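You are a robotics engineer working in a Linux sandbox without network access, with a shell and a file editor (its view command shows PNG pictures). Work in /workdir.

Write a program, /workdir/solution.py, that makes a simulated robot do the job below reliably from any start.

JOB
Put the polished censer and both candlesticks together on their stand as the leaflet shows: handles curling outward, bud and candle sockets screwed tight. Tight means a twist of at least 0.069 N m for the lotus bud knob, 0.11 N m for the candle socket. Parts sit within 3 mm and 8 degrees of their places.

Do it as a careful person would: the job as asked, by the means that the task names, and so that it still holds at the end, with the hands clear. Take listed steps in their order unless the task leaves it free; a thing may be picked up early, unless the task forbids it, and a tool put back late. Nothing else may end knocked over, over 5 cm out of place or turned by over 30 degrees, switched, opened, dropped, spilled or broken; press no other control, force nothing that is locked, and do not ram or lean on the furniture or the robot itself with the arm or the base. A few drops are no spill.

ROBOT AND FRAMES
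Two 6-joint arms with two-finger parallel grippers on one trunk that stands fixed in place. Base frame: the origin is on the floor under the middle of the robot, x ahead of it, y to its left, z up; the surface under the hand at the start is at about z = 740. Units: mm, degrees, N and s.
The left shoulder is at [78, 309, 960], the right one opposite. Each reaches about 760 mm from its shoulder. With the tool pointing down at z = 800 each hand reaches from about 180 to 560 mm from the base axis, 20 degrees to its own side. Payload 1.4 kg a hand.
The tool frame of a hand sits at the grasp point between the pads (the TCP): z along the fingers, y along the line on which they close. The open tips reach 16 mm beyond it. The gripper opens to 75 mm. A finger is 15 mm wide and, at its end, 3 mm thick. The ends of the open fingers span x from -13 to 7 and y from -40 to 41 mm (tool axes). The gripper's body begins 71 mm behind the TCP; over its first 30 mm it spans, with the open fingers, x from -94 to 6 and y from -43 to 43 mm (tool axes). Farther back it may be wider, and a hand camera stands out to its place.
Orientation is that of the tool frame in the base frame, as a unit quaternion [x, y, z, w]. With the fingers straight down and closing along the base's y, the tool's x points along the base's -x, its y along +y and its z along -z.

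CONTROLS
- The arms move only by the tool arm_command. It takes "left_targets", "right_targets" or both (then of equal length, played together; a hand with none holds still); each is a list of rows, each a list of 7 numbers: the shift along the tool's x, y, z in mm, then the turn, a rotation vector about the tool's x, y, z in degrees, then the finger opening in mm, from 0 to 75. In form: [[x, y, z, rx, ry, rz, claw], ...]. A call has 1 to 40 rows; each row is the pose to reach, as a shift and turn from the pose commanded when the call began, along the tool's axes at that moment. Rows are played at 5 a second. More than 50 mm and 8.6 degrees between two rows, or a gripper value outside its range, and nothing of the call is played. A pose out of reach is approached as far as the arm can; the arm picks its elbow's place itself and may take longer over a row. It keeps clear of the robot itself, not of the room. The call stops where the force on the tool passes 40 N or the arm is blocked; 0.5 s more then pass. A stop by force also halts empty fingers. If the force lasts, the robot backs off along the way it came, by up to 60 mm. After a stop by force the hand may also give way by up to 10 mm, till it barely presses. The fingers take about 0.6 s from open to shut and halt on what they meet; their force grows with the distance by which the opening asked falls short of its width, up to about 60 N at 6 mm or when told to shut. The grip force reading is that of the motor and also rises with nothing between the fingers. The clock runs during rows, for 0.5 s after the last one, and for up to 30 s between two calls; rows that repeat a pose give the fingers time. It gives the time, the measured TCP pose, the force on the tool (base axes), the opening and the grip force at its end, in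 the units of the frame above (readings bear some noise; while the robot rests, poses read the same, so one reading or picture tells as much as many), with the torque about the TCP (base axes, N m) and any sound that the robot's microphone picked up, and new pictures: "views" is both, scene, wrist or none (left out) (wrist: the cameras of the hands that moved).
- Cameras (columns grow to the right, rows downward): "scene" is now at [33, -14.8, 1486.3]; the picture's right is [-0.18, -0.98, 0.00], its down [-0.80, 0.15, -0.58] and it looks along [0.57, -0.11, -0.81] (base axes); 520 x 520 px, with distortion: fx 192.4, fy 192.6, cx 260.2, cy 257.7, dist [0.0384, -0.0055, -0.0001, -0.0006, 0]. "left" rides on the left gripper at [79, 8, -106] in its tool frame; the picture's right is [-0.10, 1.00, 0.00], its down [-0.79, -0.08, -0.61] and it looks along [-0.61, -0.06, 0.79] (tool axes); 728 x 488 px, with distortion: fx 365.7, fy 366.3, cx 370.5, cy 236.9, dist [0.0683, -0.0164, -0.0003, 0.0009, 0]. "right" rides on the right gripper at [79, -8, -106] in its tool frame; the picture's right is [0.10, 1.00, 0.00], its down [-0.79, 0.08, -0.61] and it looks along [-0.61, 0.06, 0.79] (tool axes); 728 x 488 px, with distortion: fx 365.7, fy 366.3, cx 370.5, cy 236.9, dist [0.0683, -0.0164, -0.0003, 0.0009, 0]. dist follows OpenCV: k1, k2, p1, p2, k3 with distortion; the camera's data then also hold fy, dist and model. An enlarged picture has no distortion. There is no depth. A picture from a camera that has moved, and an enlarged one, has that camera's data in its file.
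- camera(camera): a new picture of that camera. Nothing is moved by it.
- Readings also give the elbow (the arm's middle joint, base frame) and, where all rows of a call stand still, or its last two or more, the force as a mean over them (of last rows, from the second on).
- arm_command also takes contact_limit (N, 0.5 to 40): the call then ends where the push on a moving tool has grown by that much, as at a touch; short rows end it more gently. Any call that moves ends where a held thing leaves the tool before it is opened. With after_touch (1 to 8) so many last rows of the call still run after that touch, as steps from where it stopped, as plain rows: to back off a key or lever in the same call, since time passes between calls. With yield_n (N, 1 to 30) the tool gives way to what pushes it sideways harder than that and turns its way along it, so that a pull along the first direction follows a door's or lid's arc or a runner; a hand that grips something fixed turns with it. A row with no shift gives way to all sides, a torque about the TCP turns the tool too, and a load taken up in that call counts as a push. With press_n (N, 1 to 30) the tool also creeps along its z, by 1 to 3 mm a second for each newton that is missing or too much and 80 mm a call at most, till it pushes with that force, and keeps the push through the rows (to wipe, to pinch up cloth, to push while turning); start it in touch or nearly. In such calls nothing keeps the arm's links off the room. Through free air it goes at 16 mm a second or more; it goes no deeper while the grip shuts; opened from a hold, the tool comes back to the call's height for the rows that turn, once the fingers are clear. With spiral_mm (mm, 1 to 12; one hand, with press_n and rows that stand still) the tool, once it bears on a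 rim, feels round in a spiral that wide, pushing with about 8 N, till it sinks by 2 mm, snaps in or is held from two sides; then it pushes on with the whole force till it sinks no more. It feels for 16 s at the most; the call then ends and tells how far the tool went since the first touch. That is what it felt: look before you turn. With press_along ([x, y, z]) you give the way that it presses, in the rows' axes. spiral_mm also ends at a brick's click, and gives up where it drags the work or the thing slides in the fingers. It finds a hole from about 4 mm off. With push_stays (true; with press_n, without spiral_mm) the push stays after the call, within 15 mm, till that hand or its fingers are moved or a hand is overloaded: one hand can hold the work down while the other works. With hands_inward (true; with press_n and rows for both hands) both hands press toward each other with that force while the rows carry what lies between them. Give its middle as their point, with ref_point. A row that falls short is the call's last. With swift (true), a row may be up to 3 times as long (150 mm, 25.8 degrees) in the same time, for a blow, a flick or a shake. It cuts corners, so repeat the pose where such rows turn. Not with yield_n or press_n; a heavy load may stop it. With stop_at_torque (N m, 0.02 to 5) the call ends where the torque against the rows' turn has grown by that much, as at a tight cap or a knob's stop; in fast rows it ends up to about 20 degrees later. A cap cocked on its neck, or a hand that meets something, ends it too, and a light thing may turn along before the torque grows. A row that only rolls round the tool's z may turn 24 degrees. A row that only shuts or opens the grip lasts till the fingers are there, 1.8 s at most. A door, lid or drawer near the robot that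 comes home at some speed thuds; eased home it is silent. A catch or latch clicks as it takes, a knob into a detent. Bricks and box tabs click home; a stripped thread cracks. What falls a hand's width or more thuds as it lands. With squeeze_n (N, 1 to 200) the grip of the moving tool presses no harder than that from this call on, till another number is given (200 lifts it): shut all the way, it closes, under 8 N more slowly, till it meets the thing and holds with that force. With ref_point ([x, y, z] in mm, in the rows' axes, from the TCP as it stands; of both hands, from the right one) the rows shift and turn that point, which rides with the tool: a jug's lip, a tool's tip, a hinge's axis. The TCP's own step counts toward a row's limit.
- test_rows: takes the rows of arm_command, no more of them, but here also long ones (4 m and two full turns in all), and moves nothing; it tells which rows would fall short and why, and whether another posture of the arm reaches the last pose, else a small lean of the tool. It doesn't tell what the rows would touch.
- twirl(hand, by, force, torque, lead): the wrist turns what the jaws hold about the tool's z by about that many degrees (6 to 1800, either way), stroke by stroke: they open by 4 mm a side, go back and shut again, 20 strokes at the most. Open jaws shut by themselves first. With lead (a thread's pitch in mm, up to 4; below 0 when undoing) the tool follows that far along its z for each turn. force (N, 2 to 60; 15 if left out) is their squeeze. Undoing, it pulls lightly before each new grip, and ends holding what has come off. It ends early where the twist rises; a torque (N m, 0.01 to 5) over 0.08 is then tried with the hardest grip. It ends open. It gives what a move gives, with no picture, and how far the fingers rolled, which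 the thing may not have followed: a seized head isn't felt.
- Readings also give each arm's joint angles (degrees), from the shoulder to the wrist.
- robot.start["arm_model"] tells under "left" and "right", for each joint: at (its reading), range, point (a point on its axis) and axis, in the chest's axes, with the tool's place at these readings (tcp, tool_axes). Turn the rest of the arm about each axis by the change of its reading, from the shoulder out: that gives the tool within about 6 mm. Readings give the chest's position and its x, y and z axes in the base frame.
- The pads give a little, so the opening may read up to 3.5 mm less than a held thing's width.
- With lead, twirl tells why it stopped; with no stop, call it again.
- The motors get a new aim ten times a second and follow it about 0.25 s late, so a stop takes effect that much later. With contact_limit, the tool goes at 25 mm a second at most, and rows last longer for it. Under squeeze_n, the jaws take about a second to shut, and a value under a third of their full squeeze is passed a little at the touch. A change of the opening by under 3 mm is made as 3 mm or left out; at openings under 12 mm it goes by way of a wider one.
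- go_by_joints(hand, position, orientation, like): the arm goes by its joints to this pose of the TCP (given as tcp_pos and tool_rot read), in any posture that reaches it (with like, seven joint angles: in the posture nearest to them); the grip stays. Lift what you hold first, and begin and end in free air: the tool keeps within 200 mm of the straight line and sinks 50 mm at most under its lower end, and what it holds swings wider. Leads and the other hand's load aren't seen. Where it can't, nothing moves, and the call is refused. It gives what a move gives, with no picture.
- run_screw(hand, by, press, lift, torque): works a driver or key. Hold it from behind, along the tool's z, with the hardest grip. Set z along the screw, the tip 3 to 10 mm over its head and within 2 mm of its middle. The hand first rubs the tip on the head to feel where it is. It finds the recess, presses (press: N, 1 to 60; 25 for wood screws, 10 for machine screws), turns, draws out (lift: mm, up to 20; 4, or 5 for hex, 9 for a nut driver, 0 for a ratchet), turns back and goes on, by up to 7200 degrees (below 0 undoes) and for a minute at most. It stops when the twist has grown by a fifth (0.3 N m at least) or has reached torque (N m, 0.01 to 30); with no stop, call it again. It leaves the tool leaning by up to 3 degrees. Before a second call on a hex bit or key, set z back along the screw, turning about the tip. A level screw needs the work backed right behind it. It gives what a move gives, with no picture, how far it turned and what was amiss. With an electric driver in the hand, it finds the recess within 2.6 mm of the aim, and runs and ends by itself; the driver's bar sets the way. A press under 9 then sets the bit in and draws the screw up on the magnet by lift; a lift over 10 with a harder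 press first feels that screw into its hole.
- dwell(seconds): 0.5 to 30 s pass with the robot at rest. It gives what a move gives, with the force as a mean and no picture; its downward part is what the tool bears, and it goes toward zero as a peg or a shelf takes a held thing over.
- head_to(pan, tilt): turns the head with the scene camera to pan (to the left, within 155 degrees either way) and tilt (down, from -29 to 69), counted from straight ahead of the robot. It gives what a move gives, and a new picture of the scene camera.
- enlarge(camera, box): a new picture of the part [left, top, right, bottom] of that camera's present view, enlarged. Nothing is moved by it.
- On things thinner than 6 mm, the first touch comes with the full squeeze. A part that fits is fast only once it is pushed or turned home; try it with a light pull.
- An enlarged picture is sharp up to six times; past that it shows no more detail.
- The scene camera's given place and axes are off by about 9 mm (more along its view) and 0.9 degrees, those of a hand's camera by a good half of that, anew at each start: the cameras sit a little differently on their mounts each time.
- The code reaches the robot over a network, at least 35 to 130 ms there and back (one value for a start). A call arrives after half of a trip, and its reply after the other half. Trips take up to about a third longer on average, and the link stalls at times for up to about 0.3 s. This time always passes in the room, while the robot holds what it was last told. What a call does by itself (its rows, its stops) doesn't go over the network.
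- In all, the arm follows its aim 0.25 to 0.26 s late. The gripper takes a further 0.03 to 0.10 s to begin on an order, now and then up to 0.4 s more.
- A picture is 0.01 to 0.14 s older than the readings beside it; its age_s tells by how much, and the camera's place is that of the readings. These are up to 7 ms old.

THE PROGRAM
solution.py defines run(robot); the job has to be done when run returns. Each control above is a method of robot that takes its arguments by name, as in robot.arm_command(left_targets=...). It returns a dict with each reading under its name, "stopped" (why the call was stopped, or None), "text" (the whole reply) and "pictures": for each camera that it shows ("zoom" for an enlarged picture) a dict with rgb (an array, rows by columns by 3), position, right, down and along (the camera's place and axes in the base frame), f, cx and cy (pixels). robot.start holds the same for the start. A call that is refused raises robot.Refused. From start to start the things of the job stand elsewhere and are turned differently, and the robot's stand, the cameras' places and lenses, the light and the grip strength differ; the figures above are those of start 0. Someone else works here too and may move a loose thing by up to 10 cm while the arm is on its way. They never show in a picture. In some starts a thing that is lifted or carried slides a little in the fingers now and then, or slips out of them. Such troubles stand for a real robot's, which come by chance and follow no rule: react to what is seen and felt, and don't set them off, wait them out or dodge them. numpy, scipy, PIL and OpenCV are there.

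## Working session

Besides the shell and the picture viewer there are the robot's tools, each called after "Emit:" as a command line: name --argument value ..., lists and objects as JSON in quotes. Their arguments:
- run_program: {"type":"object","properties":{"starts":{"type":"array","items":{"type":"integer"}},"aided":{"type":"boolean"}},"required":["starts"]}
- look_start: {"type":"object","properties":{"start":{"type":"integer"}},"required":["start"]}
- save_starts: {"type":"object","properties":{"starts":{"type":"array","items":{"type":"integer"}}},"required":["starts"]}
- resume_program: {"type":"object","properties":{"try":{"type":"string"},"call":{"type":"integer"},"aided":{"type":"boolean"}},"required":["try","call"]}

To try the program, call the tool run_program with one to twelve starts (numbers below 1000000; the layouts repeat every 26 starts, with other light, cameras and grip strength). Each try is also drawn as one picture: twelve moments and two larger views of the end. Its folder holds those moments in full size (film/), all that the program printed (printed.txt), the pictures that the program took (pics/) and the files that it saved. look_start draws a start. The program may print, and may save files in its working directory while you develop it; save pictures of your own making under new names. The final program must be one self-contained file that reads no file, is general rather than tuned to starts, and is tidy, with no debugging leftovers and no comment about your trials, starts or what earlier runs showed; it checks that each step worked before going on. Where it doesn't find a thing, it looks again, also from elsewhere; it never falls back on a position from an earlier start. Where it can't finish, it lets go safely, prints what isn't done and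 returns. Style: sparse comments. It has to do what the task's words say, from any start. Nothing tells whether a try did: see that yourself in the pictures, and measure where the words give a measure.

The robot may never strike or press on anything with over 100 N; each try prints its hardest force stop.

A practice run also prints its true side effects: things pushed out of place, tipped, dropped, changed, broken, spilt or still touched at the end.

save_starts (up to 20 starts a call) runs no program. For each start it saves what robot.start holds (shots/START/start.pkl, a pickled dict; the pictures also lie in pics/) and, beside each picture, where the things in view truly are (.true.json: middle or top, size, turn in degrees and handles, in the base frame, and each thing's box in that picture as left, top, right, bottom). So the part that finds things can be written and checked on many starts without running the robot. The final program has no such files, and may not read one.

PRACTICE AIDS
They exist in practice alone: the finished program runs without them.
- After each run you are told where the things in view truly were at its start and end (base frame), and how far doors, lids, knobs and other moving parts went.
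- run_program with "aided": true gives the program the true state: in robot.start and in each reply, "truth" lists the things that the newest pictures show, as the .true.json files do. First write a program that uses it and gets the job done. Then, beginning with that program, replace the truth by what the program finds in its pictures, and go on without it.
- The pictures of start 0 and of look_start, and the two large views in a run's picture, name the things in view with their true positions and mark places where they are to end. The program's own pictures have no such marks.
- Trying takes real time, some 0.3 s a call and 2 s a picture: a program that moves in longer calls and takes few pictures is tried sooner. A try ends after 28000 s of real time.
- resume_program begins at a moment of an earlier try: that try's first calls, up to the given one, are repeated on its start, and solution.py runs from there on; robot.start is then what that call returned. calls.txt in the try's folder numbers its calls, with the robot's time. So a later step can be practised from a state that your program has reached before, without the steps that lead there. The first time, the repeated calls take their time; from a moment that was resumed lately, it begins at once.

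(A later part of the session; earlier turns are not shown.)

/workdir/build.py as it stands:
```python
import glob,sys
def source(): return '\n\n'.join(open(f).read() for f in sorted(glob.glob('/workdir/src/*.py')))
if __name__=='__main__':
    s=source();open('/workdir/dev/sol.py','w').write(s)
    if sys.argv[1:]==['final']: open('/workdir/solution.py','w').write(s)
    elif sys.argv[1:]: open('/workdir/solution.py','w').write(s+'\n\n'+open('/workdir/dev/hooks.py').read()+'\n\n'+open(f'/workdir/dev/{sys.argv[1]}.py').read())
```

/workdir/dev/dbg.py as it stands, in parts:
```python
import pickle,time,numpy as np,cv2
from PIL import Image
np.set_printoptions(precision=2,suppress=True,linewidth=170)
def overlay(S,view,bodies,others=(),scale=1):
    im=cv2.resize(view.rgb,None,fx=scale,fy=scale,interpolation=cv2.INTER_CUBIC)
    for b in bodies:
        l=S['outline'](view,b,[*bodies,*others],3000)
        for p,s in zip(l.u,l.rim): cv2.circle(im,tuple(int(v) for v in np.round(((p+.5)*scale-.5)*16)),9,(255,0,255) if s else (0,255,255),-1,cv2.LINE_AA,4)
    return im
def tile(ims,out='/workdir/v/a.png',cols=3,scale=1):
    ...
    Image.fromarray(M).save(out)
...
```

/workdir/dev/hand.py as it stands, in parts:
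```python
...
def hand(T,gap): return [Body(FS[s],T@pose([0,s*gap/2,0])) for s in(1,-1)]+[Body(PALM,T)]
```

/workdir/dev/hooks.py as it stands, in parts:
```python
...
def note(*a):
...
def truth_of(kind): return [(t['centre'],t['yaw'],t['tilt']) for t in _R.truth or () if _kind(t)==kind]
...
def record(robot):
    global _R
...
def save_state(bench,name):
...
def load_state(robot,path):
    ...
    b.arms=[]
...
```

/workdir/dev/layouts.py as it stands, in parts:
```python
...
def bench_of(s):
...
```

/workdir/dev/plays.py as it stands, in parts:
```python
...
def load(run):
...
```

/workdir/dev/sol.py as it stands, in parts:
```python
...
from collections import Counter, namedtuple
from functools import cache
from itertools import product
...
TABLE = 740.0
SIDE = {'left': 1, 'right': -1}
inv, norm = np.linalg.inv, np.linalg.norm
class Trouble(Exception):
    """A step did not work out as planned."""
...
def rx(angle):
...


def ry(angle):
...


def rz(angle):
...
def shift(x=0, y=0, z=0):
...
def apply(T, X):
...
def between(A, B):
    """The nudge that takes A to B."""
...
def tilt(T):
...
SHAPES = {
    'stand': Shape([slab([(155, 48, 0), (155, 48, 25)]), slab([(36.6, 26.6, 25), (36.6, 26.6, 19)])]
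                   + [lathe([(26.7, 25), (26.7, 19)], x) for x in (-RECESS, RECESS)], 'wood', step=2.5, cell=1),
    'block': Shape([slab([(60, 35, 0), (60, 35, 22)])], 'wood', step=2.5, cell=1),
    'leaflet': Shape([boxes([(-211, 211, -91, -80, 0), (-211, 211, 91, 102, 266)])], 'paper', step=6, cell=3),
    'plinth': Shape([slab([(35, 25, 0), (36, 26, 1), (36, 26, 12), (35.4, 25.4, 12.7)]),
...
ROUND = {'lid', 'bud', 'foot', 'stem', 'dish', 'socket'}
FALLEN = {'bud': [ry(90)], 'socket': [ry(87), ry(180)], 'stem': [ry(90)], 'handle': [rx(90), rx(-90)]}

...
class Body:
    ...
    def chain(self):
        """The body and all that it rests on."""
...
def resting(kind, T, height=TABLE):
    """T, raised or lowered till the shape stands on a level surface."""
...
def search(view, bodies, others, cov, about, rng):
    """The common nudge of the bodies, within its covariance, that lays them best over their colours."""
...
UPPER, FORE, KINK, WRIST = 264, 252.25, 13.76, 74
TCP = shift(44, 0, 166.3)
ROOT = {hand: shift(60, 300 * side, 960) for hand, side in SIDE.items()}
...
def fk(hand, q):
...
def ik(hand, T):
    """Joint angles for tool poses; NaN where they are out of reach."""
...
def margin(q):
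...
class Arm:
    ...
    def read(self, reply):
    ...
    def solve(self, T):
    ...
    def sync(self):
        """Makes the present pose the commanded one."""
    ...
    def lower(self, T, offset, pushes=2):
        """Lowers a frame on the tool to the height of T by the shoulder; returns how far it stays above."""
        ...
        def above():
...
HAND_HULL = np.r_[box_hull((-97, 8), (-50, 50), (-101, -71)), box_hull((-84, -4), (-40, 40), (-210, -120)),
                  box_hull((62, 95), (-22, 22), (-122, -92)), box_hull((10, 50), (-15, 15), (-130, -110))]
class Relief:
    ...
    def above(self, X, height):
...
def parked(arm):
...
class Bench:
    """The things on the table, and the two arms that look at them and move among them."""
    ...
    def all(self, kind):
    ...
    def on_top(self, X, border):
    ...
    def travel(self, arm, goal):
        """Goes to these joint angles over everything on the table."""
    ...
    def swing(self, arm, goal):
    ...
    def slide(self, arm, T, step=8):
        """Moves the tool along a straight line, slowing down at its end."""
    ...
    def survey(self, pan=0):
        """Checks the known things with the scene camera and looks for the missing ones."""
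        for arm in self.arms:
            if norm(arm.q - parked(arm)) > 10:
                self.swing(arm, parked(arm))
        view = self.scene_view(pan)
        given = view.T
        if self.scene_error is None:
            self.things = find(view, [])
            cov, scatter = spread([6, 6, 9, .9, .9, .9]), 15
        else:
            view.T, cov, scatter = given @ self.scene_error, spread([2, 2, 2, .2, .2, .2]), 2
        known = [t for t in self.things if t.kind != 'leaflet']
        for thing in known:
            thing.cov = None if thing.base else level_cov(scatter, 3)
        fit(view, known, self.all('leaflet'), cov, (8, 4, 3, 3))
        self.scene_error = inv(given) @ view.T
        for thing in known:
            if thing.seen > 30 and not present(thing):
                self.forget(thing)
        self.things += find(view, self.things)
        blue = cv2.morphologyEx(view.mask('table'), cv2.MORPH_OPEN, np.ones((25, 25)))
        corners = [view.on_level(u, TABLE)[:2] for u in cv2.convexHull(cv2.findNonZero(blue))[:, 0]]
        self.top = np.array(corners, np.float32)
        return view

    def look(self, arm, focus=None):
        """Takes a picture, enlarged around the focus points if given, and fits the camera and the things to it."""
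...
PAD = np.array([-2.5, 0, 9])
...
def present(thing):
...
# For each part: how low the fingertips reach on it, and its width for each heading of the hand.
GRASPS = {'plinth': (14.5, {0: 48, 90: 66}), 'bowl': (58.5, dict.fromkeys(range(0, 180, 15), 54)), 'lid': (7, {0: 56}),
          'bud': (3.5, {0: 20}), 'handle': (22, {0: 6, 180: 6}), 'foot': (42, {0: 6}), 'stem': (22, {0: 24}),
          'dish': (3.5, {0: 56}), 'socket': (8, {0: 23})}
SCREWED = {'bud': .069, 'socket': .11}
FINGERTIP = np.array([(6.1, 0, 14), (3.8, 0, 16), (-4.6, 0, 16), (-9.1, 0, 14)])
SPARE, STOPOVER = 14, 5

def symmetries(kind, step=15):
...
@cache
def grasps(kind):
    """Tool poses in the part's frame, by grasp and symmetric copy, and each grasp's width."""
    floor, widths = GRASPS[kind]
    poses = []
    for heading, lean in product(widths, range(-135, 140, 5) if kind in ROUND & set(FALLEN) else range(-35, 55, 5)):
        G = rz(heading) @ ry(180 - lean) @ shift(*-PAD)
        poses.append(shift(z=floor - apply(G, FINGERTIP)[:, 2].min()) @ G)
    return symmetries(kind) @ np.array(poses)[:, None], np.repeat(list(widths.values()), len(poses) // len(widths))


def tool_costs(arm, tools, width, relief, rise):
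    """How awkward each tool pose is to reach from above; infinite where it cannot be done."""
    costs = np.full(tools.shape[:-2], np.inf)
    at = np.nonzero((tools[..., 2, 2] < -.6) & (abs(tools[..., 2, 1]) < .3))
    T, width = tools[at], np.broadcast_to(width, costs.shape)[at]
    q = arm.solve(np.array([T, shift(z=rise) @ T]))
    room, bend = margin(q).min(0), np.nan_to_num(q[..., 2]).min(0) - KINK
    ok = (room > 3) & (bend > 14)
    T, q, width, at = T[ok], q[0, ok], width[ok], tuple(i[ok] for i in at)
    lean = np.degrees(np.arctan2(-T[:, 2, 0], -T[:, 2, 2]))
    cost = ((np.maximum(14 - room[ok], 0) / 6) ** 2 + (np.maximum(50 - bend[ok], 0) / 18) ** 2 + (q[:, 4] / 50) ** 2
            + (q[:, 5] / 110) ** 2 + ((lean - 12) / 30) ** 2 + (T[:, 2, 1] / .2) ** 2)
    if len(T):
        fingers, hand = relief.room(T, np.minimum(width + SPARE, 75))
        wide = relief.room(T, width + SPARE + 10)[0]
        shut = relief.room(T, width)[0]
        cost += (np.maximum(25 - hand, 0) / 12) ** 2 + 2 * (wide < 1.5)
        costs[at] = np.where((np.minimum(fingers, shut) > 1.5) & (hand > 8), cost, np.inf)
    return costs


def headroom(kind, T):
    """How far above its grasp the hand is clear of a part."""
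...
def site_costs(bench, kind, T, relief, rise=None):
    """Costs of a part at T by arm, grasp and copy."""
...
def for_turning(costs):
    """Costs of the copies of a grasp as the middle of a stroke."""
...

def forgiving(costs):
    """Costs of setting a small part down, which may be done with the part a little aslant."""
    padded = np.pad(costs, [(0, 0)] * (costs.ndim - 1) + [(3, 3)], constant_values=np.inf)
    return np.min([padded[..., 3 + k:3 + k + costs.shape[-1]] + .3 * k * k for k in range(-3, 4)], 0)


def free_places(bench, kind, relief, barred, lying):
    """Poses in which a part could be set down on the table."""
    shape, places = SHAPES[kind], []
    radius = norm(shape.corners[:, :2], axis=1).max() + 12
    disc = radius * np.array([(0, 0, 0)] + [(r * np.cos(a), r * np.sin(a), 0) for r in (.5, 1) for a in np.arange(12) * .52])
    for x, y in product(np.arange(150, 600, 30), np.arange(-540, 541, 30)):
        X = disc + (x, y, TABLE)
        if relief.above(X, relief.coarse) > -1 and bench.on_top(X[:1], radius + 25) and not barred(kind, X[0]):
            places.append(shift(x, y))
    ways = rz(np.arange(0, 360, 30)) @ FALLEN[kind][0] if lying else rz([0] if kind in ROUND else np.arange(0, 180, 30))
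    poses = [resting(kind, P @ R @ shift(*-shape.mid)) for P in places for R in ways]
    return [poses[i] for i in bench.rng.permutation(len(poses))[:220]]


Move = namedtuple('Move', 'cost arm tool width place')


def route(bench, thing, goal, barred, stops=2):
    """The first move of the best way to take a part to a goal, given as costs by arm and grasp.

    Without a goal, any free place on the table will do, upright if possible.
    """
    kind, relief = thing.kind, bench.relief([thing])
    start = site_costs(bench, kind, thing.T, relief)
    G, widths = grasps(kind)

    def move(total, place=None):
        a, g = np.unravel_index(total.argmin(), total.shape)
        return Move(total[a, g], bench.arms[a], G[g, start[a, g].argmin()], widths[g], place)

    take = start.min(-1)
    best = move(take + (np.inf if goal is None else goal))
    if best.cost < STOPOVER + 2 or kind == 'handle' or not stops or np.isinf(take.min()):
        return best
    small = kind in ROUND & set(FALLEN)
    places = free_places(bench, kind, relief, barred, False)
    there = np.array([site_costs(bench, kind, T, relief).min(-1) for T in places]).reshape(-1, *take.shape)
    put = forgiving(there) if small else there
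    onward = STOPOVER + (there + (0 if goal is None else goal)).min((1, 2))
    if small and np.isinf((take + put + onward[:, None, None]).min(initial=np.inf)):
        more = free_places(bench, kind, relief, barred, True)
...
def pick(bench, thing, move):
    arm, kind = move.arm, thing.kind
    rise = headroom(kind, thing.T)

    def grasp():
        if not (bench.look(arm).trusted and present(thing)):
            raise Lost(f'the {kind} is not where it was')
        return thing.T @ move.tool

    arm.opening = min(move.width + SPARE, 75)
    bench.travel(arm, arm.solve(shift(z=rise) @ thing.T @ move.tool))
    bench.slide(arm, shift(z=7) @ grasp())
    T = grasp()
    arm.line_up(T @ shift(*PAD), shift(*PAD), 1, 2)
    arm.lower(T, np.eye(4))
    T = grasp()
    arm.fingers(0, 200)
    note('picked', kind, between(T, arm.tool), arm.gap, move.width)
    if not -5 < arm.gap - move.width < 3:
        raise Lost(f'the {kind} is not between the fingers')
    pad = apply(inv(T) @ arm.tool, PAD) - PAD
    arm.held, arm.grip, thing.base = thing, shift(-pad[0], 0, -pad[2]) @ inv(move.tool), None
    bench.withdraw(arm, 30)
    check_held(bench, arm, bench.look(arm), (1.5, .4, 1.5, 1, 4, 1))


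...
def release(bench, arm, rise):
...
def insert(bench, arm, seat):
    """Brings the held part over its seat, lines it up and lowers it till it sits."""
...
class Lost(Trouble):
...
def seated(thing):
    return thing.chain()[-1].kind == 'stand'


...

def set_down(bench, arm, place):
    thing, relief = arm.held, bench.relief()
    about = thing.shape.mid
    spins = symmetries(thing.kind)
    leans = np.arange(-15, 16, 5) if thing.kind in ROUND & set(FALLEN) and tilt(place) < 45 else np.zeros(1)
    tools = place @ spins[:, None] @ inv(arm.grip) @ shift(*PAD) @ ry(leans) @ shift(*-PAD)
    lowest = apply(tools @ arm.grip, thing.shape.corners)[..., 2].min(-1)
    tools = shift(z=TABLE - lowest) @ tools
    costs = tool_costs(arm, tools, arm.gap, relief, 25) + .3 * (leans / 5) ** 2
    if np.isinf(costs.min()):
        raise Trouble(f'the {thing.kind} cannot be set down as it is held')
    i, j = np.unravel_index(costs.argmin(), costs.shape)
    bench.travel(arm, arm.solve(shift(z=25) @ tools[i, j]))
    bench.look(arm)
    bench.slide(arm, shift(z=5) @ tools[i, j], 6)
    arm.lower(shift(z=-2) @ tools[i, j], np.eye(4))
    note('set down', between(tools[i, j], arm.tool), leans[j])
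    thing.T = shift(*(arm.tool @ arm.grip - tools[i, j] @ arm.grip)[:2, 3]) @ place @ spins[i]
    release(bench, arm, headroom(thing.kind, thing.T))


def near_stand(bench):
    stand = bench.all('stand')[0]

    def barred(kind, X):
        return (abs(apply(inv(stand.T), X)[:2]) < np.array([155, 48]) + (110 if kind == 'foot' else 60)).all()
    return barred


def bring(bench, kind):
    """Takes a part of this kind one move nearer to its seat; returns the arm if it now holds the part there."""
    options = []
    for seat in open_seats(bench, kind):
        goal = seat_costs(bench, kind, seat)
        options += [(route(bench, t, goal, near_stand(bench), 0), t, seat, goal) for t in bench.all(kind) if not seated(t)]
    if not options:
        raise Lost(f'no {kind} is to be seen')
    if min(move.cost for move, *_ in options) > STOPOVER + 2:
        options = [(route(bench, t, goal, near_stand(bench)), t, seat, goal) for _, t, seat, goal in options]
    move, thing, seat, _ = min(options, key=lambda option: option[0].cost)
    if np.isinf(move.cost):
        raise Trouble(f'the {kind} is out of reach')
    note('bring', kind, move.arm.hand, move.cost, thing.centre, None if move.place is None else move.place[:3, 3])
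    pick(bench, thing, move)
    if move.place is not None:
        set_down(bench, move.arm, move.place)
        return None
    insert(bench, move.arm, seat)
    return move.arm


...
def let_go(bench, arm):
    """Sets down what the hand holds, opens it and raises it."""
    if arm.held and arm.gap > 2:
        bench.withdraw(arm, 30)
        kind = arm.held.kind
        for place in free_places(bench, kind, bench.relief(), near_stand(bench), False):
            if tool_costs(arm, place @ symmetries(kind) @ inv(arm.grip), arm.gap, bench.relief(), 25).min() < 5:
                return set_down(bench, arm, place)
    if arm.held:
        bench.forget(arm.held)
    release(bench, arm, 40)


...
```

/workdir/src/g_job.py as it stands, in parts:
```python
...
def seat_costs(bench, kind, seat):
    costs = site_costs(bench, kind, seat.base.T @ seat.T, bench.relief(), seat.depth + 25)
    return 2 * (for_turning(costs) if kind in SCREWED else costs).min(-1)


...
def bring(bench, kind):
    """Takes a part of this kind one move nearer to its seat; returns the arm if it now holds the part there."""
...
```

```bash
cd /workdir; python - <<'EOF'
def sub(f,a,b):
    s=open(f).read();assert s.count(a)==1,(f,a,s.count(a));open(f,'w').write(s.replace(a,b))
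sub('src/b_shapes.py',"FALLEN = {'bud': [ry(90)],","FALLEN = {'bud': [ry(90), ry(113)],")
s=open('src/f_plan.py').read()
i=s.index('@cache');j=s.index('def tool_costs')
s=s[:i]+'''@cache
def grasps(kind):
    """Tool poses in the part's frame, by grasp and symmetric copy, and each grasp's width."""
    floor, widths = GRASPS[kind]
    found = []
    for heading, lean in product(widths, range(-135, 140, 5) if kind in ROLLING else range(-35, 55, 5)):
        G = ry(180 - lean) @ shift(*-PAD)
        tip, way = apply(G, FINGERTIP), np.sign(lean) * (kind in ROLLING and abs(lean) > 25)
        back = way * max((way * tip[:, 0]).max() - 7.3, 0)
        found.append((rz(heading) @ shift(-back, 0, floor - tip[:, 2].min()) @ G, widths[heading]))
    for a, b in product((0, 5, 10), (90, -90)) if kind in SCREWED else ():
        found.append((shift(*SHAPES[kind].mid) @ rz(a) @ rx(b) @ shift(*-PAD - (1, 0, 2.5)), SHAPES[kind].hi[2]))
    return symmetries(kind) @ np.array([G for G, _ in found])[:, None], np.array([width for _, width in found])


'''+s[j:]
s=s.replace("SPARE, STOPOVER = 14, 5","ROLLING = ROUND & set(FALLEN)\nSPARE, STOPOVER = 14, 5")
s=s.replace("'plinth': (14.5,","'plinth': (15.5,")
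i=s.index('def forgiving');
s=s[:i]+'''def free_places(bench, kind, relief, barred, lying):
    """Poses in which a part could be set down on the table."""
    shape, places = SHAPES[kind], []
    radius = norm(shape.corners[:, :2], axis=1).max() + 12
    disc = radius * np.array([(0, 0, 0)] + [(r * np.cos(a), r * np.sin(a), 0) for r in (.5, 1) for a in np.arange(12) * .52])
    for x, y in product(np.arange(150, 600, 30), np.arange(-540, 541, 30)):
        X = disc + (x, y, TABLE)
        if relief.above(X, relief.coarse) > -1 and bench.on_top(X[:1], radius + 35) and not barred(kind, X[0]):
            places.append(shift(x, y))
    ways = rz(np.arange(0, 360, 30)) @ FALLEN[kind][0] if lying else rz([0] if kind in ROUND else np.arange(0, 180, 30))
    poses = [resting(kind, P @ R @ shift(*-shape.mid)) for P in places for R in ways]
    return np.array([poses[i] for i in bench.rng.permutation(len(poses))[:160]]).reshape(-1, 4, 4)


def landings(arm, kind, grip, width, places, relief):
    """Tool poses that set a held part down, by place, spin and slant, with their costs.

    A small part may be let go a little aslant, and any part a little above the table.
    """
    slants = np.arange(-15, 16, 5) if kind in ROLLING else np.zeros(1)
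    tools = (places[:, None] @ symmetries(kind) @ inv(grip) @ shift(*PAD))[:, :, None] @ ry(slants) @ shift(*-PAD)
    costs = np.full(tools.shape[:3], np.inf)
    at = np.nonzero(steep(tools))
    low = apply(tools[at] @ grip, SHAPES[kind].corners[::3])[..., 2].min(-1)
    lift = (low + 2.5 - apply(tools[at], FINGERTIP)[..., 2].min(-1)).clip(0, 3)
    tools[at] = shift(z=TABLE - low + lift) @ tools[at]
    costs[at] = tool_costs(arm, tools[at], width, relief, 25) + .3 * (slants[at[2]] / 5) ** 2 + .2 * lift
    return tools, costs


Move = namedtuple('Move', 'cost arm tool width places onward', defaults=(None, None))


def route(bench, thing, goal, barred, stopover=True):
    """The first move of the best way to take a part to a goal, given as costs by arm and grasp.

    Without a goal, any free place on the table will do, upright if possible.
    """
    kind, relief = thing.kind, bench.relief([thing])
    start = site_costs(bench, kind, thing.T, relief)
    G, widths = grasps(kind)
    take = start.min(-1)

    def move(a, g, cost, *stop):
        return Move(take[a, g] + cost, bench.arms[a], G[g, start[a, g].argmin()], widths[g], *stop)

    total = take + (np.inf if goal is None else goal)
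    a, g = np.unravel_index(total.argmin(), total.shape)
    best = move(a, g, np.inf if goal is None else goal[a, g])
    if best.cost < STOPOVER + 2 or kind == 'handle' or not stopover:
        return best
    for lying in (False, True)[:1 + (kind in ROLLING)]:
        if best.cost < 2 * STOPOVER + 5 and lying:
            break
        places = free_places(bench, kind, relief, barred, lying)
        there = np.array([site_costs(bench, kind, T, relief).min(-1) for T in places]).reshape(-1, *take.shape)
        if lying:
            upright = abs(abs(G[:, 0, 2, 2]) - np.cos(np.radians(45))) < .05
            onward = 2 * STOPOVER + 4 + np.where(upright & (G[:, 0, 2, 2] < 0), there, np.inf).min((1, 2))
        else:
            onward = STOPOVER + (there + (0 if goal is None else goal)).min((1, 2))
        places, onward = (x[np.argsort(onward)[:60]] for x in (places, onward))
        for a, g in zip(*np.nonzero(take < best.cost - onward.min(initial=np.inf))):
            costs = landings(bench.arms[a], kind, inv(G[g, 0]), widths[g], places, relief)[1].min((1, 2)) + onward
            best = min(best, move(a, g, costs.min(), places, onward), key=lambda m: m.cost)
    return best
'''
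s=s.replace('''def tool_costs(''','''def steep(tools):
    return (tools[..., 2, 2] < -.6) & (abs(tools[..., 2, 1]) < .3)


def tool_costs(''',1).replace("at = np.nonzero((tools[..., 2, 2] < -.6) & (abs(tools[..., 2, 1]) < .3))","at = np.nonzero(steep(tools))")
open('src/f_plan.py','w').write(s)
s=open('src/g_job.py').read()
i=s.index('def set_down');j=s.index('def near_stand')
s=s[:i]+'''def set_down(bench, arm, places, onward=0):
    """Sets the held part down at the best of these places."""
    thing = arm.held
    tools, costs = landings(arm, thing.kind, arm.grip, arm.gap, places, bench.relief())
    costs += np.reshape(onward, (-1, 1, 1))
    if np.isinf(costs.min(initial=np.inf)):
        raise Trouble(f'the {thing.kind} cannot be set down as it is held')
    i, j, k = np.unravel_index(costs.argmin(), costs.shape)
    T = tools[i, j, k]
    bench.travel(arm, arm.solve(shift(z=25) @ T))
    bench.look(arm)
    bench.slide(arm, shift(z=5) @ T, 6)
    arm.lower(shift(z=-1.5) @ T, np.eye(4))
    note('set down', between(T, arm.tool), k, costs.min(), places[i][:3, 3])
    centre = apply(arm.tool @ arm.grip, thing.shape.mid * [1, 1, .5])
    thing.T = shift(*(centre - apply(places[i], thing.shape.mid * [1, 1, .5]))[:2]) @ places[i]
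    release(bench, arm, headroom(thing.kind, thing.T))


'''+s[j:]
s=s.replace("near_stand(bench), 0), t,","near_stand(bench), False), t,")
s=s.replace("None if move.place is None else move.place[:3, 3])","move.places is not None)")
s=s.replace('''    if move.place is not None:
        set_down(bench, move.arm, move.place)''','''    if move.places is not None:
        set_down(bench, move.arm, move.places, move.onward)''')
s=s.replace("if not -5 < arm.gap - move.width < 3:","if not -5 < arm.gap - move.width < 4.5:")
open('src/g_job.py','w').write(s)
sub('src/e_world.py',"            if thing.seen > 30 and not present(thing):","            if thing.seen > 30 and not seated(thing) and not present(thing):")
sub('src/h_run.py','''        for place in free_places(bench, kind, bench.relief(), near_stand(bench), False):
            if tool_costs(arm, place @ symmetries(kind) @ inv(arm.grip), arm.gap, bench.relief(), 25).min() < 5:
                return set_down(bench, arm, place)
''','''        for lying in (False, True)[:1 + (kind in FALLEN)]:
            with suppress(Trouble):
                return set_down(bench, arm, free_places(bench, kind, bench.relief(), near_stand(bench), lying))
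''')
sub('src/a_base.py',"from functools","from contextlib import suppress\nfrom functools")
sub('src/g_job.py',"    return thing.chain()[-1].kind == 'stand'","    return thing.chain()[-1].kind == 'stand'")
EOF
python build.py
cat > dev/t_route.py <<'EOF'
import sys;sys.path.insert(0,'/workdir/dev')
from layouts import *
import sol
for s in map(int,sys.argv[1:]):
    B=bench_of(s);B.top=np.array([(200,-600),(900,-600),(900,600),(200,600)],np.float32)
    out=[]
    for kind in('bud','socket'):
        goal=site_costs(B,kind,shift(430,0,860),B.relief(),35);goal=2*for_turning(goal).min(-1)
        for t in B.all(kind):
            t0=time.time();m=route(B,t,goal,near_stand(B))
            T=t.T@m.tool
            out.append(f'{kind[0]}{t.centre[:2].round()} {m.arm.hand[0]} {m.cost:.1f} w{m.width:.0f} lean{np.degrees(np.arctan2(-T[2,0],-T[2,2])):.0f} {"-" if m.places is None else "lie" if tilt(m.places[0])>45 else "up"} {time.time()-t0:.0f}s')
    print(s,' | '.join(out))
EOF
OPENBLAS_NUM_THREADS=1 timeout 550 python dev/t_route.py 9 14 1 2 0 3
```

```text
9 b[570.  63.] l 16.7 w30 lean30 lie 4s | s[288. 170.] l 7.9 w23 lean-37 - 4s | s[273. -95.] r 12.5 w23 lean-22 up 3s
14 b[ 426. -342.] r 16.0 w20 lean10 lie 5s | s[393. 245.] l 12.6 w23 lean-22 up 3s | s[ 688. -282.] r 18.1 w23 lean38 lie 4s
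1 b[641.  85.] l 20.4 w20 lean35 lie 4s | s[463. 548.] l 15.3 w30 lean10 lie 5s | s[ 531. -253.] r 15.8 w30 lean10 lie 5s
2 b[353. -70.] r 14.8 w20 lean40 up 4s | s[584. 282.] l 15.4 w30 lean20 lie 5s | s[ 670. -216.] l inf w23 lean138 - 4s
0 b[359.  -1.] l 13.9 w20 lean-30 up 4s | s[499. 126.] l 10.3 w23 lean42 up 4s | s[ 429. -265.] r 7.5 w23 lean-37 - 4s
3 b[ 431. -134.] l 11.7 w20 lean40 up 4s | s[485. 155.] l 11.9 w23 lean32 up 4s | s[ 428. -272.] r 15.5 w23 lean8 lie 5s
```

```bash
cd /workdir; python - <<'EOF'
def sub(f,a,b):
    s=open(f).read();assert s.count(a)==1,(f,a,s.count(a));open(f,'w').write(s.replace(a,b))
sub('src/g_job.py',"    return 2 * (for_turning(costs) if kind in SCREWED else costs).min(-1)","""    if kind in SCREWED:
        costs = np.where(grasps(kind)[0][..., 2, 2] < -.72, for_turning(costs), np.inf)
    return 2 * costs.min(-1)""")
EOF
cat > dev/x2.py <<'EOF'
def run(robot):
    robot=record(robot);B=load_state(robot,'/workdir/runs/025_start9/state_dish.pkl')
    arm=None
    for i in range(4):
        try:
            arm=bring(B,'socket')
        except Trouble as why:
            note('TROUBLE',why)
            for a in B.arms:
                if a.opening==0: let_go(B,a)
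            B.survey()
        note(truth_of('socket'))
        if arm: break
    save_state(B,'in')
EOF
python build.py x2
```

```text
(no output)
```

Emit:
resume_program --try "runs/025_start9" --call 490 --aided true

```text
start 9: the program ran to its end; ended at 773 s after 51 calls; force stops 0; side effects: none; picture: runs/027_start9/film.png
truly, at the start (base frame, mm): altar stand middle [406.0, 67.0, 752.0], turned -80.0 degrees; censer plinth middle [584.0, 146.0, 751.0], turned 170.0 degrees; censer bowl middle [325.0, -369.0, 774.0], turned 82.0 degrees; censer lid middle [417.0, -223.0, 758.0], turned -113.0 degrees; censer handle middle [549.0, 364.0, 779.0], turned -1.0 degrees; candlestick foot middle [309.0, 387.0, 794.0], turned -98.0 degrees; candlestick stem middle [408.0, 423.0, 767.0], turned 60.0 degrees; wax dish middle [407.0, 345.0, 746.0], turned -121.0 degrees; censer handle middle [548.0, 308.0, 779.0], turned -1.0 degrees; candlestick foot middle [508.0, -301.0, 794.0], turned -130.0 degrees; candlestick stem middle [681.0, -209.0, 767.0], turned -177.0 degrees; wax dish middle [585.0, -142.0, 746.0], turned -176.0 degrees; lotus bud knob middle [570.0, 63.0, 750.0], turned 43.0 degrees; candle socket middle [288.0, 170.0, 751.0], turned 17.0 degrees; candle socket middle [273.0, -95.0, 751.0], turned -135.0 degrees; handle block middle [539.0, 337.0, 751.0], turned -91.0 degrees
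truly, at the end (base frame, mm): altar stand middle [406.0, 67.0, 752.0], turned -80.0 degrees; censer plinth middle [406.0, 68.0, 769.0], turned 100.0 degrees; censer bowl middle [406.0, 68.0, 807.0], turned 100.0 degrees; censer lid middle [406.0, 68.0, 854.0], turned -87.0 degrees; censer handle middle [549.0, 364.0, 779.0], turned -1.0 degrees; candlestick foot middle [388.0, 180.0, 812.0], turned -133.0 degrees; candlestick stem middle [388.0, 181.0, 819.0], turned 24.0 degrees; wax dish middle [388.0, 180.0, 853.0], turned -141.0 degrees; censer handle middle [416.0, 15.0, 843.0], turned -78.0 degrees; candlestick foot middle [425.0, -46.0, 812.0], turned -89.0 degrees; wax dish middle [424.0, -46.0, 853.0], turned -151.0 degrees; lotus bud knob middle [570.0, 63.0, 750.0], turned 43.0 degrees; candle socket middle [288.0, 170.0, 751.0], turned 17.0 degrees; candle socket middle [273.0, -95.0, 751.0], turned -135.0 degrees
```

```bash
cd /workdir; cat $(ls -d runs/* | tail -1)/log.txt | cut -c1-200
```

```text
[490 0s] bring socket right 10.35 [269.17 176.26 751.75] True
[491 654s] TEXT right hand out of reach, approached as far as the arm can: row 16 (row 16: the arm would meet the robot's body; short by 22.0 mm and 0.0 degrees)
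[492 655s] TROUBLE the right arm did not get to its goal
[502 664s] survey gone [] new [] missing []
[502 664s] [([288.0, 170.0, 751.0], 17.0, 87), ([273.0, -95.0, 751.0], -135.0, 87)]
[502 664s] bring socket right 10.35 [269.47 176.81 751.75] True
[503 689s] TEXT right hand out of reach, approached as far as the arm can: row 38 (row 38: the arm would meet the robot's body; short by 22.0 mm and 0.0 degrees)
[504 690s] TEXT right hand out of reach, approached as far as the arm can: row 1 (row 1: the arm would meet the robot's body; short by 6.0 mm and 0.0 degrees)
[505 691s] TROUBLE the right arm did not get to its goal
[515 700s] survey gone [] new [] missing []
[515 700s] [([288.0, 170.0, 751.0], 17.0, 87), ([273.0, -95.0, 751.0], -135.0, 87)]
[515 700s] bring socket right 10.35 [269.51 176.82 751.74] True
[516 725s] TEXT right hand out of reach, approached as far as the arm can: row 37 (row 37: the arm would meet the robot's body; short by 4.0 mm and 0.0 degrees)
[517 726s] TEXT right hand out of reach, approached as far as the arm can: row 1 (row 1: the arm would meet the robot's body; short by 6.0 mm and 0.0 degrees)
[518 727s] TROUBLE the right arm did not get to its goal
[528 736s] survey gone [] new [] missing []
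[528 736s] [([288.0, 170.0, 751.0], 17.0, 87), ([273.0, -95.0, 751.0], -135.0, 87)]
[528 736s] bring socket right 10.35 [269.54 176.84 751.74] True
[529 761s] TEXT right hand out of reach, approached as far as the arm can: row 38 (row 38: the arm would meet the robot's body; short by 22.0 mm and 0.0 degrees)
[530 762s] TEXT right hand out of reach, approached as far as the arm can: row 1 (row 1: the arm would meet the robot's body; short by 7.0 mm and 0.0 degrees)
[531 763s] TROUBLE the right arm did not get to its goal
[541 772s] survey gone [] new [] missing []
[541 772s] [([288.0, 170.0, 751.0], 17.0, 87), ([273.0, -95.0, 751.0], -135.0, 87)]
[541 772s] STATE in
```

```bash
cd /workdir; cat > dev/x3.py <<'EOF'
def run(robot):
    robot=record(robot);B=Bench(robot);rng=np.random.default_rng(1);out=[]
    for a in B.arms: B.swing(a,parked(a));a.sync()
    for n in range(260):
        a=B.arms[n%2]
        def sample(p=None):
            while True:
                x=np.array([rng.uniform(60,450),rng.uniform(-500,500),rng.uniform(750,1000),rng.uniform(-180,180),rng.uniform(-35,50)]) if p is None else p+rng.normal(0,[30,35,25,8,6])
                if not(60<x[0]<450 and 750<x[2]<1000 and -38<x[4]<52): continue
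                T=shift(*x[:3])@rz(x[3])@ry(180-x[4]);q=ik(a.hand,T)
                if margin(q)>2: return x,T,q
        x,T,q=sample();qs=list(np.linspace(a.aim,q,5)[1:]);
        for k in range(22):
            x,T,q=sample(x);qs.append(q)
        qs=np.array(qs);D=inv(fk(a.hand,a.aim))@fk(a.hand,qs)
        try: r=robot.test_rows(**{a.hand+'_targets':np.c_[between(np.eye(4),D),np.full(len(D),75)].tolist()})
        except robot.Refused as e: note('refused',str(e)[:100]);continue
        out.append((a.hand,qs,r['text']))
    pickle.dump(out,open('tests.pkl','wb'))
EOF
python build.py x3
```

```text
(no output)
```

Emit:
run_program --starts '[9]' --aided true

```text
start 9: the program ran to its end; ended at 36 s after 264 calls; force stops 0; side effects: none; picture: runs/028_start9/film.png
truly, at the start (base frame, mm): altar stand middle [406.0, 67.0, 752.0], turned -80.0 degrees; censer plinth middle [584.0, 146.0, 751.0], turned 170.0 degrees; censer bowl middle [325.0, -369.0, 774.0], turned 82.0 degrees; censer lid middle [417.0, -223.0, 758.0], turned -113.0 degrees; censer handle middle [549.0, 364.0, 779.0], turned -1.0 degrees; candlestick foot middle [309.0, 387.0, 794.0], turned -98.0 degrees; candlestick stem middle [408.0, 423.0, 767.0], turned 60.0 degrees; wax dish middle [407.0, 345.0, 746.0], turned -121.0 degrees; censer handle middle [548.0, 308.0, 779.0], turned -1.0 degrees; candlestick foot middle [508.0, -301.0, 794.0], turned -130.0 degrees; candlestick stem middle [681.0, -209.0, 767.0], turned -177.0 degrees; wax dish middle [585.0, -142.0, 746.0], turned -176.0 degrees; lotus bud knob middle [570.0, 63.0, 750.0], turned 43.0 degrees; candle socket middle [288.0, 170.0, 751.0], turned 17.0 degrees; candle socket middle [273.0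, -95.0, 751.0], turned -135.0 degrees; handle block middle [539.0, 337.0, 751.0], turned -91.0 degrees
truly, at the end (base frame, mm): altar stand middle [406.0, 67.0, 752.0], turned -80.0 degrees; censer plinth middle [584.0, 146.0, 751.0], turned 170.0 degrees; censer bowl middle [325.0, -369.0, 774.0], turned 82.0 degrees; censer lid middle [417.0, -223.0, 758.0], turned -113.0 degrees; censer handle middle [549.0, 364.0, 779.0], turned -1.0 degrees; candlestick foot middle [309.0, 387.0, 794.0], turned -98.0 degrees; candlestick stem middle [408.0, 423.0, 767.0], turned 60.0 degrees; wax dish middle [407.0, 345.0, 746.0], turned -121.0 degrees; censer handle middle [548.0, 308.0, 779.0], turned -1.0 degrees; candlestick foot middle [508.0, -301.0, 794.0], turned -130.0 degrees; candlestick stem middle [681.0, -209.0, 767.0], turned -177.0 degrees; wax dish middle [585.0, -142.0, 746.0], turned -176.0 degrees; lotus bud knob middle [570.0, 63.0, 750.0], turned 43.0 degrees; candle socket middle [288.0, 170.0, 751.0], turned 17.0 degrees; candle socket middle [273.0, -95.0, 751.0], turned -135.0 degrees
```

```bash
cd /workdir; d=$(ls -d runs/* | tail -1); grep -c refused $d/log.txt; grep refused $d/log.txt | head -2; python - <<EOF
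import pickle,re,collections
o=pickle.load(open('$d/tests.pkl','rb'));print(len(o))
c=collections.Counter(re.sub(r'[\d.]+','N',t)[:330] for _,_,t in o)
for k,v in c.most_common(5): print(v,k)
print([t for _,_,t in o if 'body' in t][0][:900])
EOF
```

```text
8
[26 8s] refused row 14 goes too far
[36 8s] refused row 17 goes too far
252
73 every row is in reach
6 right hand would fall short: row N, N (row N: the arm would meet the robot's body; short by N mm and N degrees; another posture of the arm reaches the last pose)
6 right hand would fall short: row N (row N: the arm would meet the robot's body; short by N mm and N degrees; another posture of the arm reaches the last pose)
6 right hand would fall short: row N, N, N, N, N, N, N, N, N, N, N, N, N, N, N, N, N, N, N, N, N, N, N (row N: joint N at its end (N is at the shoulder); short by N mm and N degrees; another posture of the arm reaches the last pose)
5 left hand would fall short: row N, N, N, N, N, N, N, N, N, N, N, N, N, N, N, N, N, N, N, N, N, N, N (row N: joint N at its end (N is at the shoulder); short by N mm and N degrees; no clear posture reaches the last pose from here)
left hand would fall short: row 4, 8, 9, 10, 11, 12, 13, 14, 15, 16, 17, 18, 19, 20, 21, 22, 23, 24, 25, 26 (row 4: the arm would meet the robot's body; short by 14.0 mm and 8.0 degrees; no clear posture reaches the last pose from here)
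```

```bash
cd /workdir; cat > dev/t_body.py <<'EOF'
import sys,re;sys.path.insert(0,'/workdir/dev')
from sol import *
from dbg import *
o=pickle.load(open('/workdir/runs/028_start9/tests.pkl','rb'))
ok=[];bad=[];other=Counter()
for hand,qs,t in o:
    m=re.search(r'fall short: row ([\d, ]+) \(row (\d+): ([^;]*);( short by ([\d.]+))?',t)
    rows=[int(x)-1 for x in m[1].split(',')] if m else []
    ok+=[(hand,q) for i,q in enumerate(qs) if i not in rows]
    if m:
        other[m[3]]+=1
        if 'body' in m[3]: bad.append((hand,qs[int(m[2])-1],float(m[5] or 0),int(m[2])))
print(other,len(ok),len(bad))
def pts(hand,q):
    A=ROOT[hand]@rz(q[0])@shift(20)@ry(q[1])@shift(z=UPPER);P=A@ry(q[2]-KINK)@shift(z=FORE);T=fk(hand,q)
    return A[:3,3],P[:3,3],(T@inv(TCP))[:3,3],T
def feats(hand,q):
    E,P,W,T=pts(hand,q);s=np.array([1,SIDE[hand],1])
    L=np.r_[np.linspace(E,P,12),np.linspace(P,W,4)]*s;H=apply(T,np.r_[HAND_HULL,[[0,40,16],[0,-40,16]]])*s
    return L,H
def rad(X): return norm(X[:,:2],axis=1)
import itertools
for name,S in(('ok',ok),('bad',bad)):
    F=[feats(h,q) for h,q,*_ in S]
    v=np.array([[rad(L).min(),rad(H).min(),H[:,0].min(),L[:,0].min()] for L,H in F])
    print(name,np.percentile(v,[0,1,5,50,95,100],axis=0))
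    if name=='bad':
        for (h,q,d,r),(L,H) in sorted(zip(S,F),key=lambda p:-rad(p[1][1]).min())[:28]:
            print(h[0],r,q.round(),d,'L',L[rad(L).argmin()].round(),round(rad(L).min()),'H',H[rad(H).argmin()].round(),round(rad(H).min()))
EOF
OPENBLAS_NUM_THREADS=1 python dev/t_body.py
```

```text
Counter({"the arm would meet the robot's body": 131, 'joint 6 at its end (1 is at the shoulder)': 42, 'joint 4 at its end (1 is at the shoulder)': 5, 'the arm would meet the other arm': 1}) 4137 131
ok [[  22.38    0.92 -107.49 -140.16]
 [  85.78   34.87  -37.61  -48.15]
 [ 146.63   90.9    21.39    2.62]
 [ 304.04  336.93  201.41  116.07]
 [ 421.63  525.74  340.44  236.73]
 [ 566.07  748.77  407.56  319.52]]
bad [[  16.42    0.15  -89.73 -154.17]
 [  34.14    5.21  -81.35 -110.21]
 [  67.42   18.58  -52.1   -73.79]
 [ 247.17  218.6    67.68   56.69]
 [ 349.74  407.52  156.55  154.75]
 [ 395.31  459.55  177.24  178.38]]
l 4 [  52.   10.  147.   20.    8. -110.] 14.0 L [ 100.  351. 1220.] 365 H [143. 437. 842.] 460
r 13 [-40.   8. 138.  45.  27. -66.] 4.0 L [ 103.  337. 1221.] 352 H [216. 400. 882.] 455
r 4 [-46.  18. 145.  -2.  -3.  -9.] 35.0 L [ 130.  373. 1211.] 395 H [156. 398. 836.] 428
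r 3 [-109.   15.  139.   42.  -17.   33.] 9.0 L [  33.  382. 1215.] 383 H [103. 413. 933.] 426
r 11 [-53.  -8. 156.  26. -26. -76.] 23.0 L [  49.  286. 1221.] 290 H [173. 378. 883.] 416
l 8 [109.  15. 137.  51.  16. -32.] 53.0 L [  32.  384. 1215.] 385 H [ 66. 408. 819.] 413
l 5 [  37.    2.  151.   27.   -0. -100.] 49.0 L [  85.  318. 1224.] 329 H [221. 345. 893.] 410
r 3 [-47.  15. 139.  44.  16. -27.] 59.0 L [ 121.  364. 1215.] 384 H [ 69. 399. 936.] 405
l 3 [ 53.  -2. 142.  40.   4. -60.] 8.0 L [  65.  307. 1224.] 314 H [225. 335. 965.] 403
r 3 [-65.  -8. 140.  48.  -5.  50.] 18.0 L [  53.  285. 1221.] 290 H [189. 347. 961.] 395
l 3 [ 87.  -8. 153.  28.  15.  53.] 22.0 L [  59.  284. 1222.] 290 H [-17. 393. 901.] 394
l 7 [ 44. -20. 154.  35.  11.  46.] 9.0 L [  10.  251. 1208.] 251 H [139. 363. 930.] 389
r 18 [-32. -12. 165. -11. -23. -26.] 36.0 L [  30.  281. 1218.] 282 H [149. 356. 974.] 386
r 4 [-64.   3. 151.  27.  -0.  46.] 33.0 L [  74.  330. 1224.] 338 H [173. 337. 884.] 379
l 3 [ 94.  -7. 150.  38.   2. -29.] 28.0 L [  61.  288. 1222.] 295 H [107. 352. 918.] 368
l 4 [ 51. -13. 142.  42.  -0.  -3.] 5.0 L [  36.  270. 1218.] 273 H [126. 337. 972.] 359
r 3 [-85. -31. 155.  46. -28. -53.] 12.0 L [  49.  183. 1185.] 189 H [  0. 355. 926.] 355
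l 4 [ 92. -41. 147.  67.  20.  70.] 21.0 L [  65.  148. 1160.] 161 H [-43. 348. 985.] 351
r 4 [-92. -27. 152.  72. -29.  58.] 29.0 L [  63.  200. 1195.] 210 H [122. 328. 983.] 349
r 5 [-128.  -29.  145.   72.  -36.   77.] 9.0 L [ 125.  216. 1192.] 249 H [ -53.  341. 1076.] 345
l 3 [102. -39. 144.  73.  -1. -48.] 26.0 L [  90.  159. 1166.] 182 H [  56.  340. 1019.] 345
l 5 [  9. -12. 159.  -6. -11. -13.] 47.0 L [  25.  295. 1218.] 296 H [197. 277. 865.] 340
l 6 [ 17.  -3. 154.  30.  10.  96.] 4.0 L [  67.  302. 1224.] 309 H [192. 274. 878.] 334
l 4 [ 30. -30. 157.  52. -11.  92.] 22.0 L [ -35.  245. 1190.] 247 H [140. 302. 941.] 333
r 10 [-85. -38. 134.  61.  -3.  -7.] 32.0 L [  47.  157. 1167.] 164 H [  70.  323. 1038.] 331
r 3 [-35.   9. 139.  51. -17.  27.] 4.0 L [ 109.  334. 1221.] 352 H [155. 290. 964.] 329
r 3 [-74. -11. 149.  48.   1.  -5.] 59.0 L [  52.  272. 1219.] 276 H [ 75. 320. 945.] 329
r 4 [-11. -14. 167. -13.   6.   7.] 27.0 L [  16.  292. 1216.] 292 H [162. 284. 845.] 327
```

```bash
cd /workdir; cat > dev/t_body.py <<'EOF'
import sys,re;sys.path.insert(0,'/workdir/dev')
from sol import *
from dbg import *
from scipy.optimize import minimize
o=pickle.load(open('/workdir/runs/028_start9/tests.pkl','rb'))
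ok=[];bad=[]
for hand,qs,t in o:
    m=re.search(r'fall short: row ([\d, ]+) \(row (\d+): ([^;]*);( short by ([\d.]+))?',t)
    first=int(m[2])-1 if m else 99
    ok+=[(hand,q) for q in qs[3:first]]
    if m and 'body' in m[3]: bad.append((hand,qs[first],float(m[5] or 0),first))
def feats(hand,q):
    A=ROOT[hand]@rz(q[0])@shift(20)@ry(q[1])@shift(z=UPPER);P=A@ry(q[2]-KINK)@shift(z=FORE);T=fk(hand,q)
    s=np.array([1,SIDE[hand],1]);E,P,W=A[:3,3],P[:3,3],(T@inv(TCP))[:3,3]
    return np.r_[np.linspace(E,P,8),np.linspace(P,W,3)]*s,apply(T,np.r_[HAND_HULL[::3],[[0,40,16],[0,-40,16]]])*s
def seg(X,a,b):
    a,b=np.array(a,float),np.array(b,float);u=((X-a)@(b-a)/((b-a)@(b-a))).clip(0,1);return norm(X-a-u[...,None]*(b-a),axis=-1).min(-1)
Lo,Ho=map(np.array,zip(*[feats(h,q) for h,q in ok]));Lb,Hb=map(np.array,zip(*[feats(h,q) for h,q,*_ in bad]))
segs=dict(chest=((0,-300,900),(0,300,900)),chest2=((0,-300,960),(0,300,960)),trunk=((0,0,0),(0,0,960)),pole=((0,0,960),(0,0,1500)),sh=((60,300,880),(60,300,980)),sh2=((30,300,880),(30,300,980)))
print(len(ok),len(bad));left=np.ones(len(bad),bool)
for k,(a,b) in segs.items():
    for n,Xo,Xb in(('L',Lo,Lb),('H',Ho,Hb)):
        do,db=seg(Xo,a,b),seg(Xb,a,b);p=np.percentile(do,[0,.5,2,5]);print(k,n,p.round(),[(db<x).sum() for x in p])
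c=(seg(Hb,*segs['sh'])>130)
for (h,q,d,r),L,H in zip([b for b,x in zip(bad,c) if x],Lb[c],Hb[c]):
    print(h[0],r,q.round(),d,'L',L[norm(L[:,:2],axis=1).argmin()].round(),'H',H[norm(H[:,:2],axis=1).argmin()].round(),H[H[:,0].argmin()].round()) if norm(L[:,:2],axis=1).min()>120 and H[:,0].min()>60 else 0
EOF
OPENBLAS_NUM_THREADS=1 python dev/t_body.py | head -60
```

```text
2417 131
chest L [151. 184. 215. 237.] [np.int64(14), np.int64(24), np.int64(50), np.int64(80)]
chest H [16. 42. 69. 99.] [np.int64(6), np.int64(13), np.int64(27), np.int64(58)]
chest2 L [108. 137. 171. 195.] [np.int64(11), np.int64(18), np.int64(39), np.int64(62)]
chest2 H [ 2. 17. 49. 87.] [np.int64(1), np.int64(8), np.int64(22), np.int64(56)]
trunk L [113. 144. 184. 214.] [np.int64(8), np.int64(11), np.int64(20), np.int64(39)]
trunk H [  1.  39.  69. 105.] [np.int64(0), np.int64(6), np.int64(13), np.int64(28)]
pole L [ 21.  78. 104. 141.] [np.int64(1), np.int64(10), np.int64(17), np.int64(23)]
pole H [ 2. 19. 50. 86.] [np.int64(1), np.int64(5), np.int64(10), np.int64(17)]
sh L [102. 140. 180. 197.] [np.int64(2), np.int64(20), np.int64(49), np.int64(69)]
sh H [ 42.  67.  91. 112.] [np.int64(15), np.int64(39), np.int64(55), np.int64(67)]
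sh2 L [117. 165. 196. 211.] [np.int64(2), np.int64(24), np.int64(53), np.int64(72)]
sh2 H [ 47.  88. 110. 136.] [np.int64(7), np.int64(42), np.int64(59), np.int64(68)]
l 3 [  52.   10.  147.   20.    8. -110.] 14.0 L [ 100.  351. 1220.] H [141. 437. 857.] [141. 437. 857.]
r 9 [ 70.  52.  74.  70.  40. 114.] 33.0 L [ 147.   54. 1109.] H [ 146. -112.  947.] [ 146. -135.  818.]
r 25 [ 50.   2. 140.  24. -13. -42.] 4.0 L [ 186.  148. 1090.] H [160.  40. 938.] [160.  40. 938.]
r 5 [ 32.  23. 149.   1. -29. 105.] 4.0 L [ 165.  236. 1203.] H [175.  70. 761.] [175.  70. 761.]
r 2 [-65.  -8. 140.  48.  -5.  50.] 18.0 L [  53.  285. 1221.] H [188. 347. 976.] [ 83. 510. 956.]
l 3 [-71.  28. 106.  26.  16.  37.] 46.0 L [ 149.   48. 1122.] H [141. -46. 926.] [ 115. -117.  961.]
l 4 [-72.  61.  50.  71.   8. -80.] 41.0 L [ 139.   63. 1089.] H [  72. -172.  960.] [  72. -172.  960.]
l 10 [-50.  36. 111.  28.  -3. -34.] 19.0 L [ 187.  146. 1150.] H [159.  36. 854.] [159.  36. 854.]
r 12 [ 74.   7. 124.  25.  -6. -13.] 11.0 L [ 136.   34. 1104.] H [ 94.   0. 951.] [ 93.  19. 942.]
l 3 [-55.  26. 128.  40.   2.  -8.] 47.0 L [ 176.  132. 1115.] H [138.  83. 881.] [101. 163. 907.]
r 3 [ 66.  22. 118.  44.  18. 101.] 24.0 L [ 165.   59. 1099.] H [ 81. -35. 883.] [ 81. -35. 883.]
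r 4 [ 72.  -7. 148.  -6.   4.   4.] 32.0 L [ 134.   69. 1020.] H [ 96.  30. 926.] [  79.   96. 1009.]
l 25 [-76.  25. 101.  49.   1.  11.] 21.0 L [ 126.   43. 1145.] H [100. -18. 961.] [100. -18. 961.]
r 17 [75. 48. 66. 46. 10. 25.] 4.0 L [ 135.   22. 1123.] H [  96. -103.  926.] [  96. -103.  926.]
r 3 [ 26.   1. 142.  45. -18.  64.] 35.0 L [ 134.  264. 1178.] H [124. 115. 968.] [118. 130. 982.]
l 17 [-64.  51.  85.  23. -17. -38.] 22.0 L [ 171.   70. 1107.] H [169. -70. 819.] [ 164. -100.  806.]
r 3 [70. 47. 83. 55. -5. 41.] 54.0 L [ 153.   39. 1108.] H [ 81. -28. 898.] [ 70. -55. 928.]
l 19 [ -48.   14.  142.   13.   26. -114.] 63.0 L [ 175.  173. 1103.] H [140.  19. 804.] [140.  19. 804.]
l 2 [ 53.  -2. 142.  40.   4. -60.] 8.0 L [  65.  307. 1224.] H [225. 335. 965.] [127. 499. 918.]
r 20 [64. 27. 99. 54. -0. 83.] 6.0 L [ 164.   85. 1155.] H [ 83. -58. 968.] [ 83. -58. 968.]
l 12 [-53.  41.  97.  60.  21. -48.] 16.0 L [ 175.  145. 1159.] H [129.  -5. 945.] [129.  -5. 945.]
l 5 [-47.  36. 124.  27.  34. -80.] 36.0 L [ 178.  173. 1175.] H [134.  28. 768.] [134.  28. 768.]
r 13 [ 75.  23. 107.  17.   3.   4.] 24.0 L [ 134.   25. 1123.] H [109.   5. 916.] [ 107.  -44. 1028.]
r 4 [ 62.  14. 133.  43.  21. 113.] 54.0 L [ 173.   87. 1070.] H [ 95.   8. 864.] [ 95.   8. 864.]
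r 3 [-46.  18. 145.  -2.  -3.  -9.] 35.0 L [ 130.  373. 1211.] H [156. 398. 836.] [134. 436. 822.]
l 20 [-43.  -9. 144.  34.  19.  60.] 4.0 L [ 180.  189. 1108.] H [147. 100. 975.] [147. 100. 975.]
r 12 [-40.   8. 138.  45.  27. -66.] 4.0 L [ 103.  337. 1221.] H [216. 400. 882.] [  98.  497. 1008.]
r 14 [ 77.  -8. 143.   7.  -2.  -3.] 4.0 L [ 115.   60. 1032.] H [ 73.  12. 962.] [ 67.  44. 936.]
r 6 [ 18.  14. 131.  58. -28.  49.] 8.0 L [ 140.  274. 1216.] H [ 162.  138. 1002.] [155. 172. 858.]
l 22 [-62.  45.  93.  55.   6. -25.] 10.0 L [ 172.   92. 1127.] H [115.  19. 910.] [115.  19. 910.]
r 3 [ 66.  16. 145.  -7.   3.   6.] 101.0 L [162.  76. 970.] H [120.  45. 842.] [ 96. 140. 835.]
l 4 [  37.    2.  151.   27.   -0. -100.] 49.0 L [  85.  318. 1224.] H [221. 345. 878.] [144. 417. 879.]
r 23 [70. 64. 53. 65. -8. 74.] 13.0 L [ 149.   60. 1078.] H [  85. -156.  908.] [  84. -171.  894.]
```

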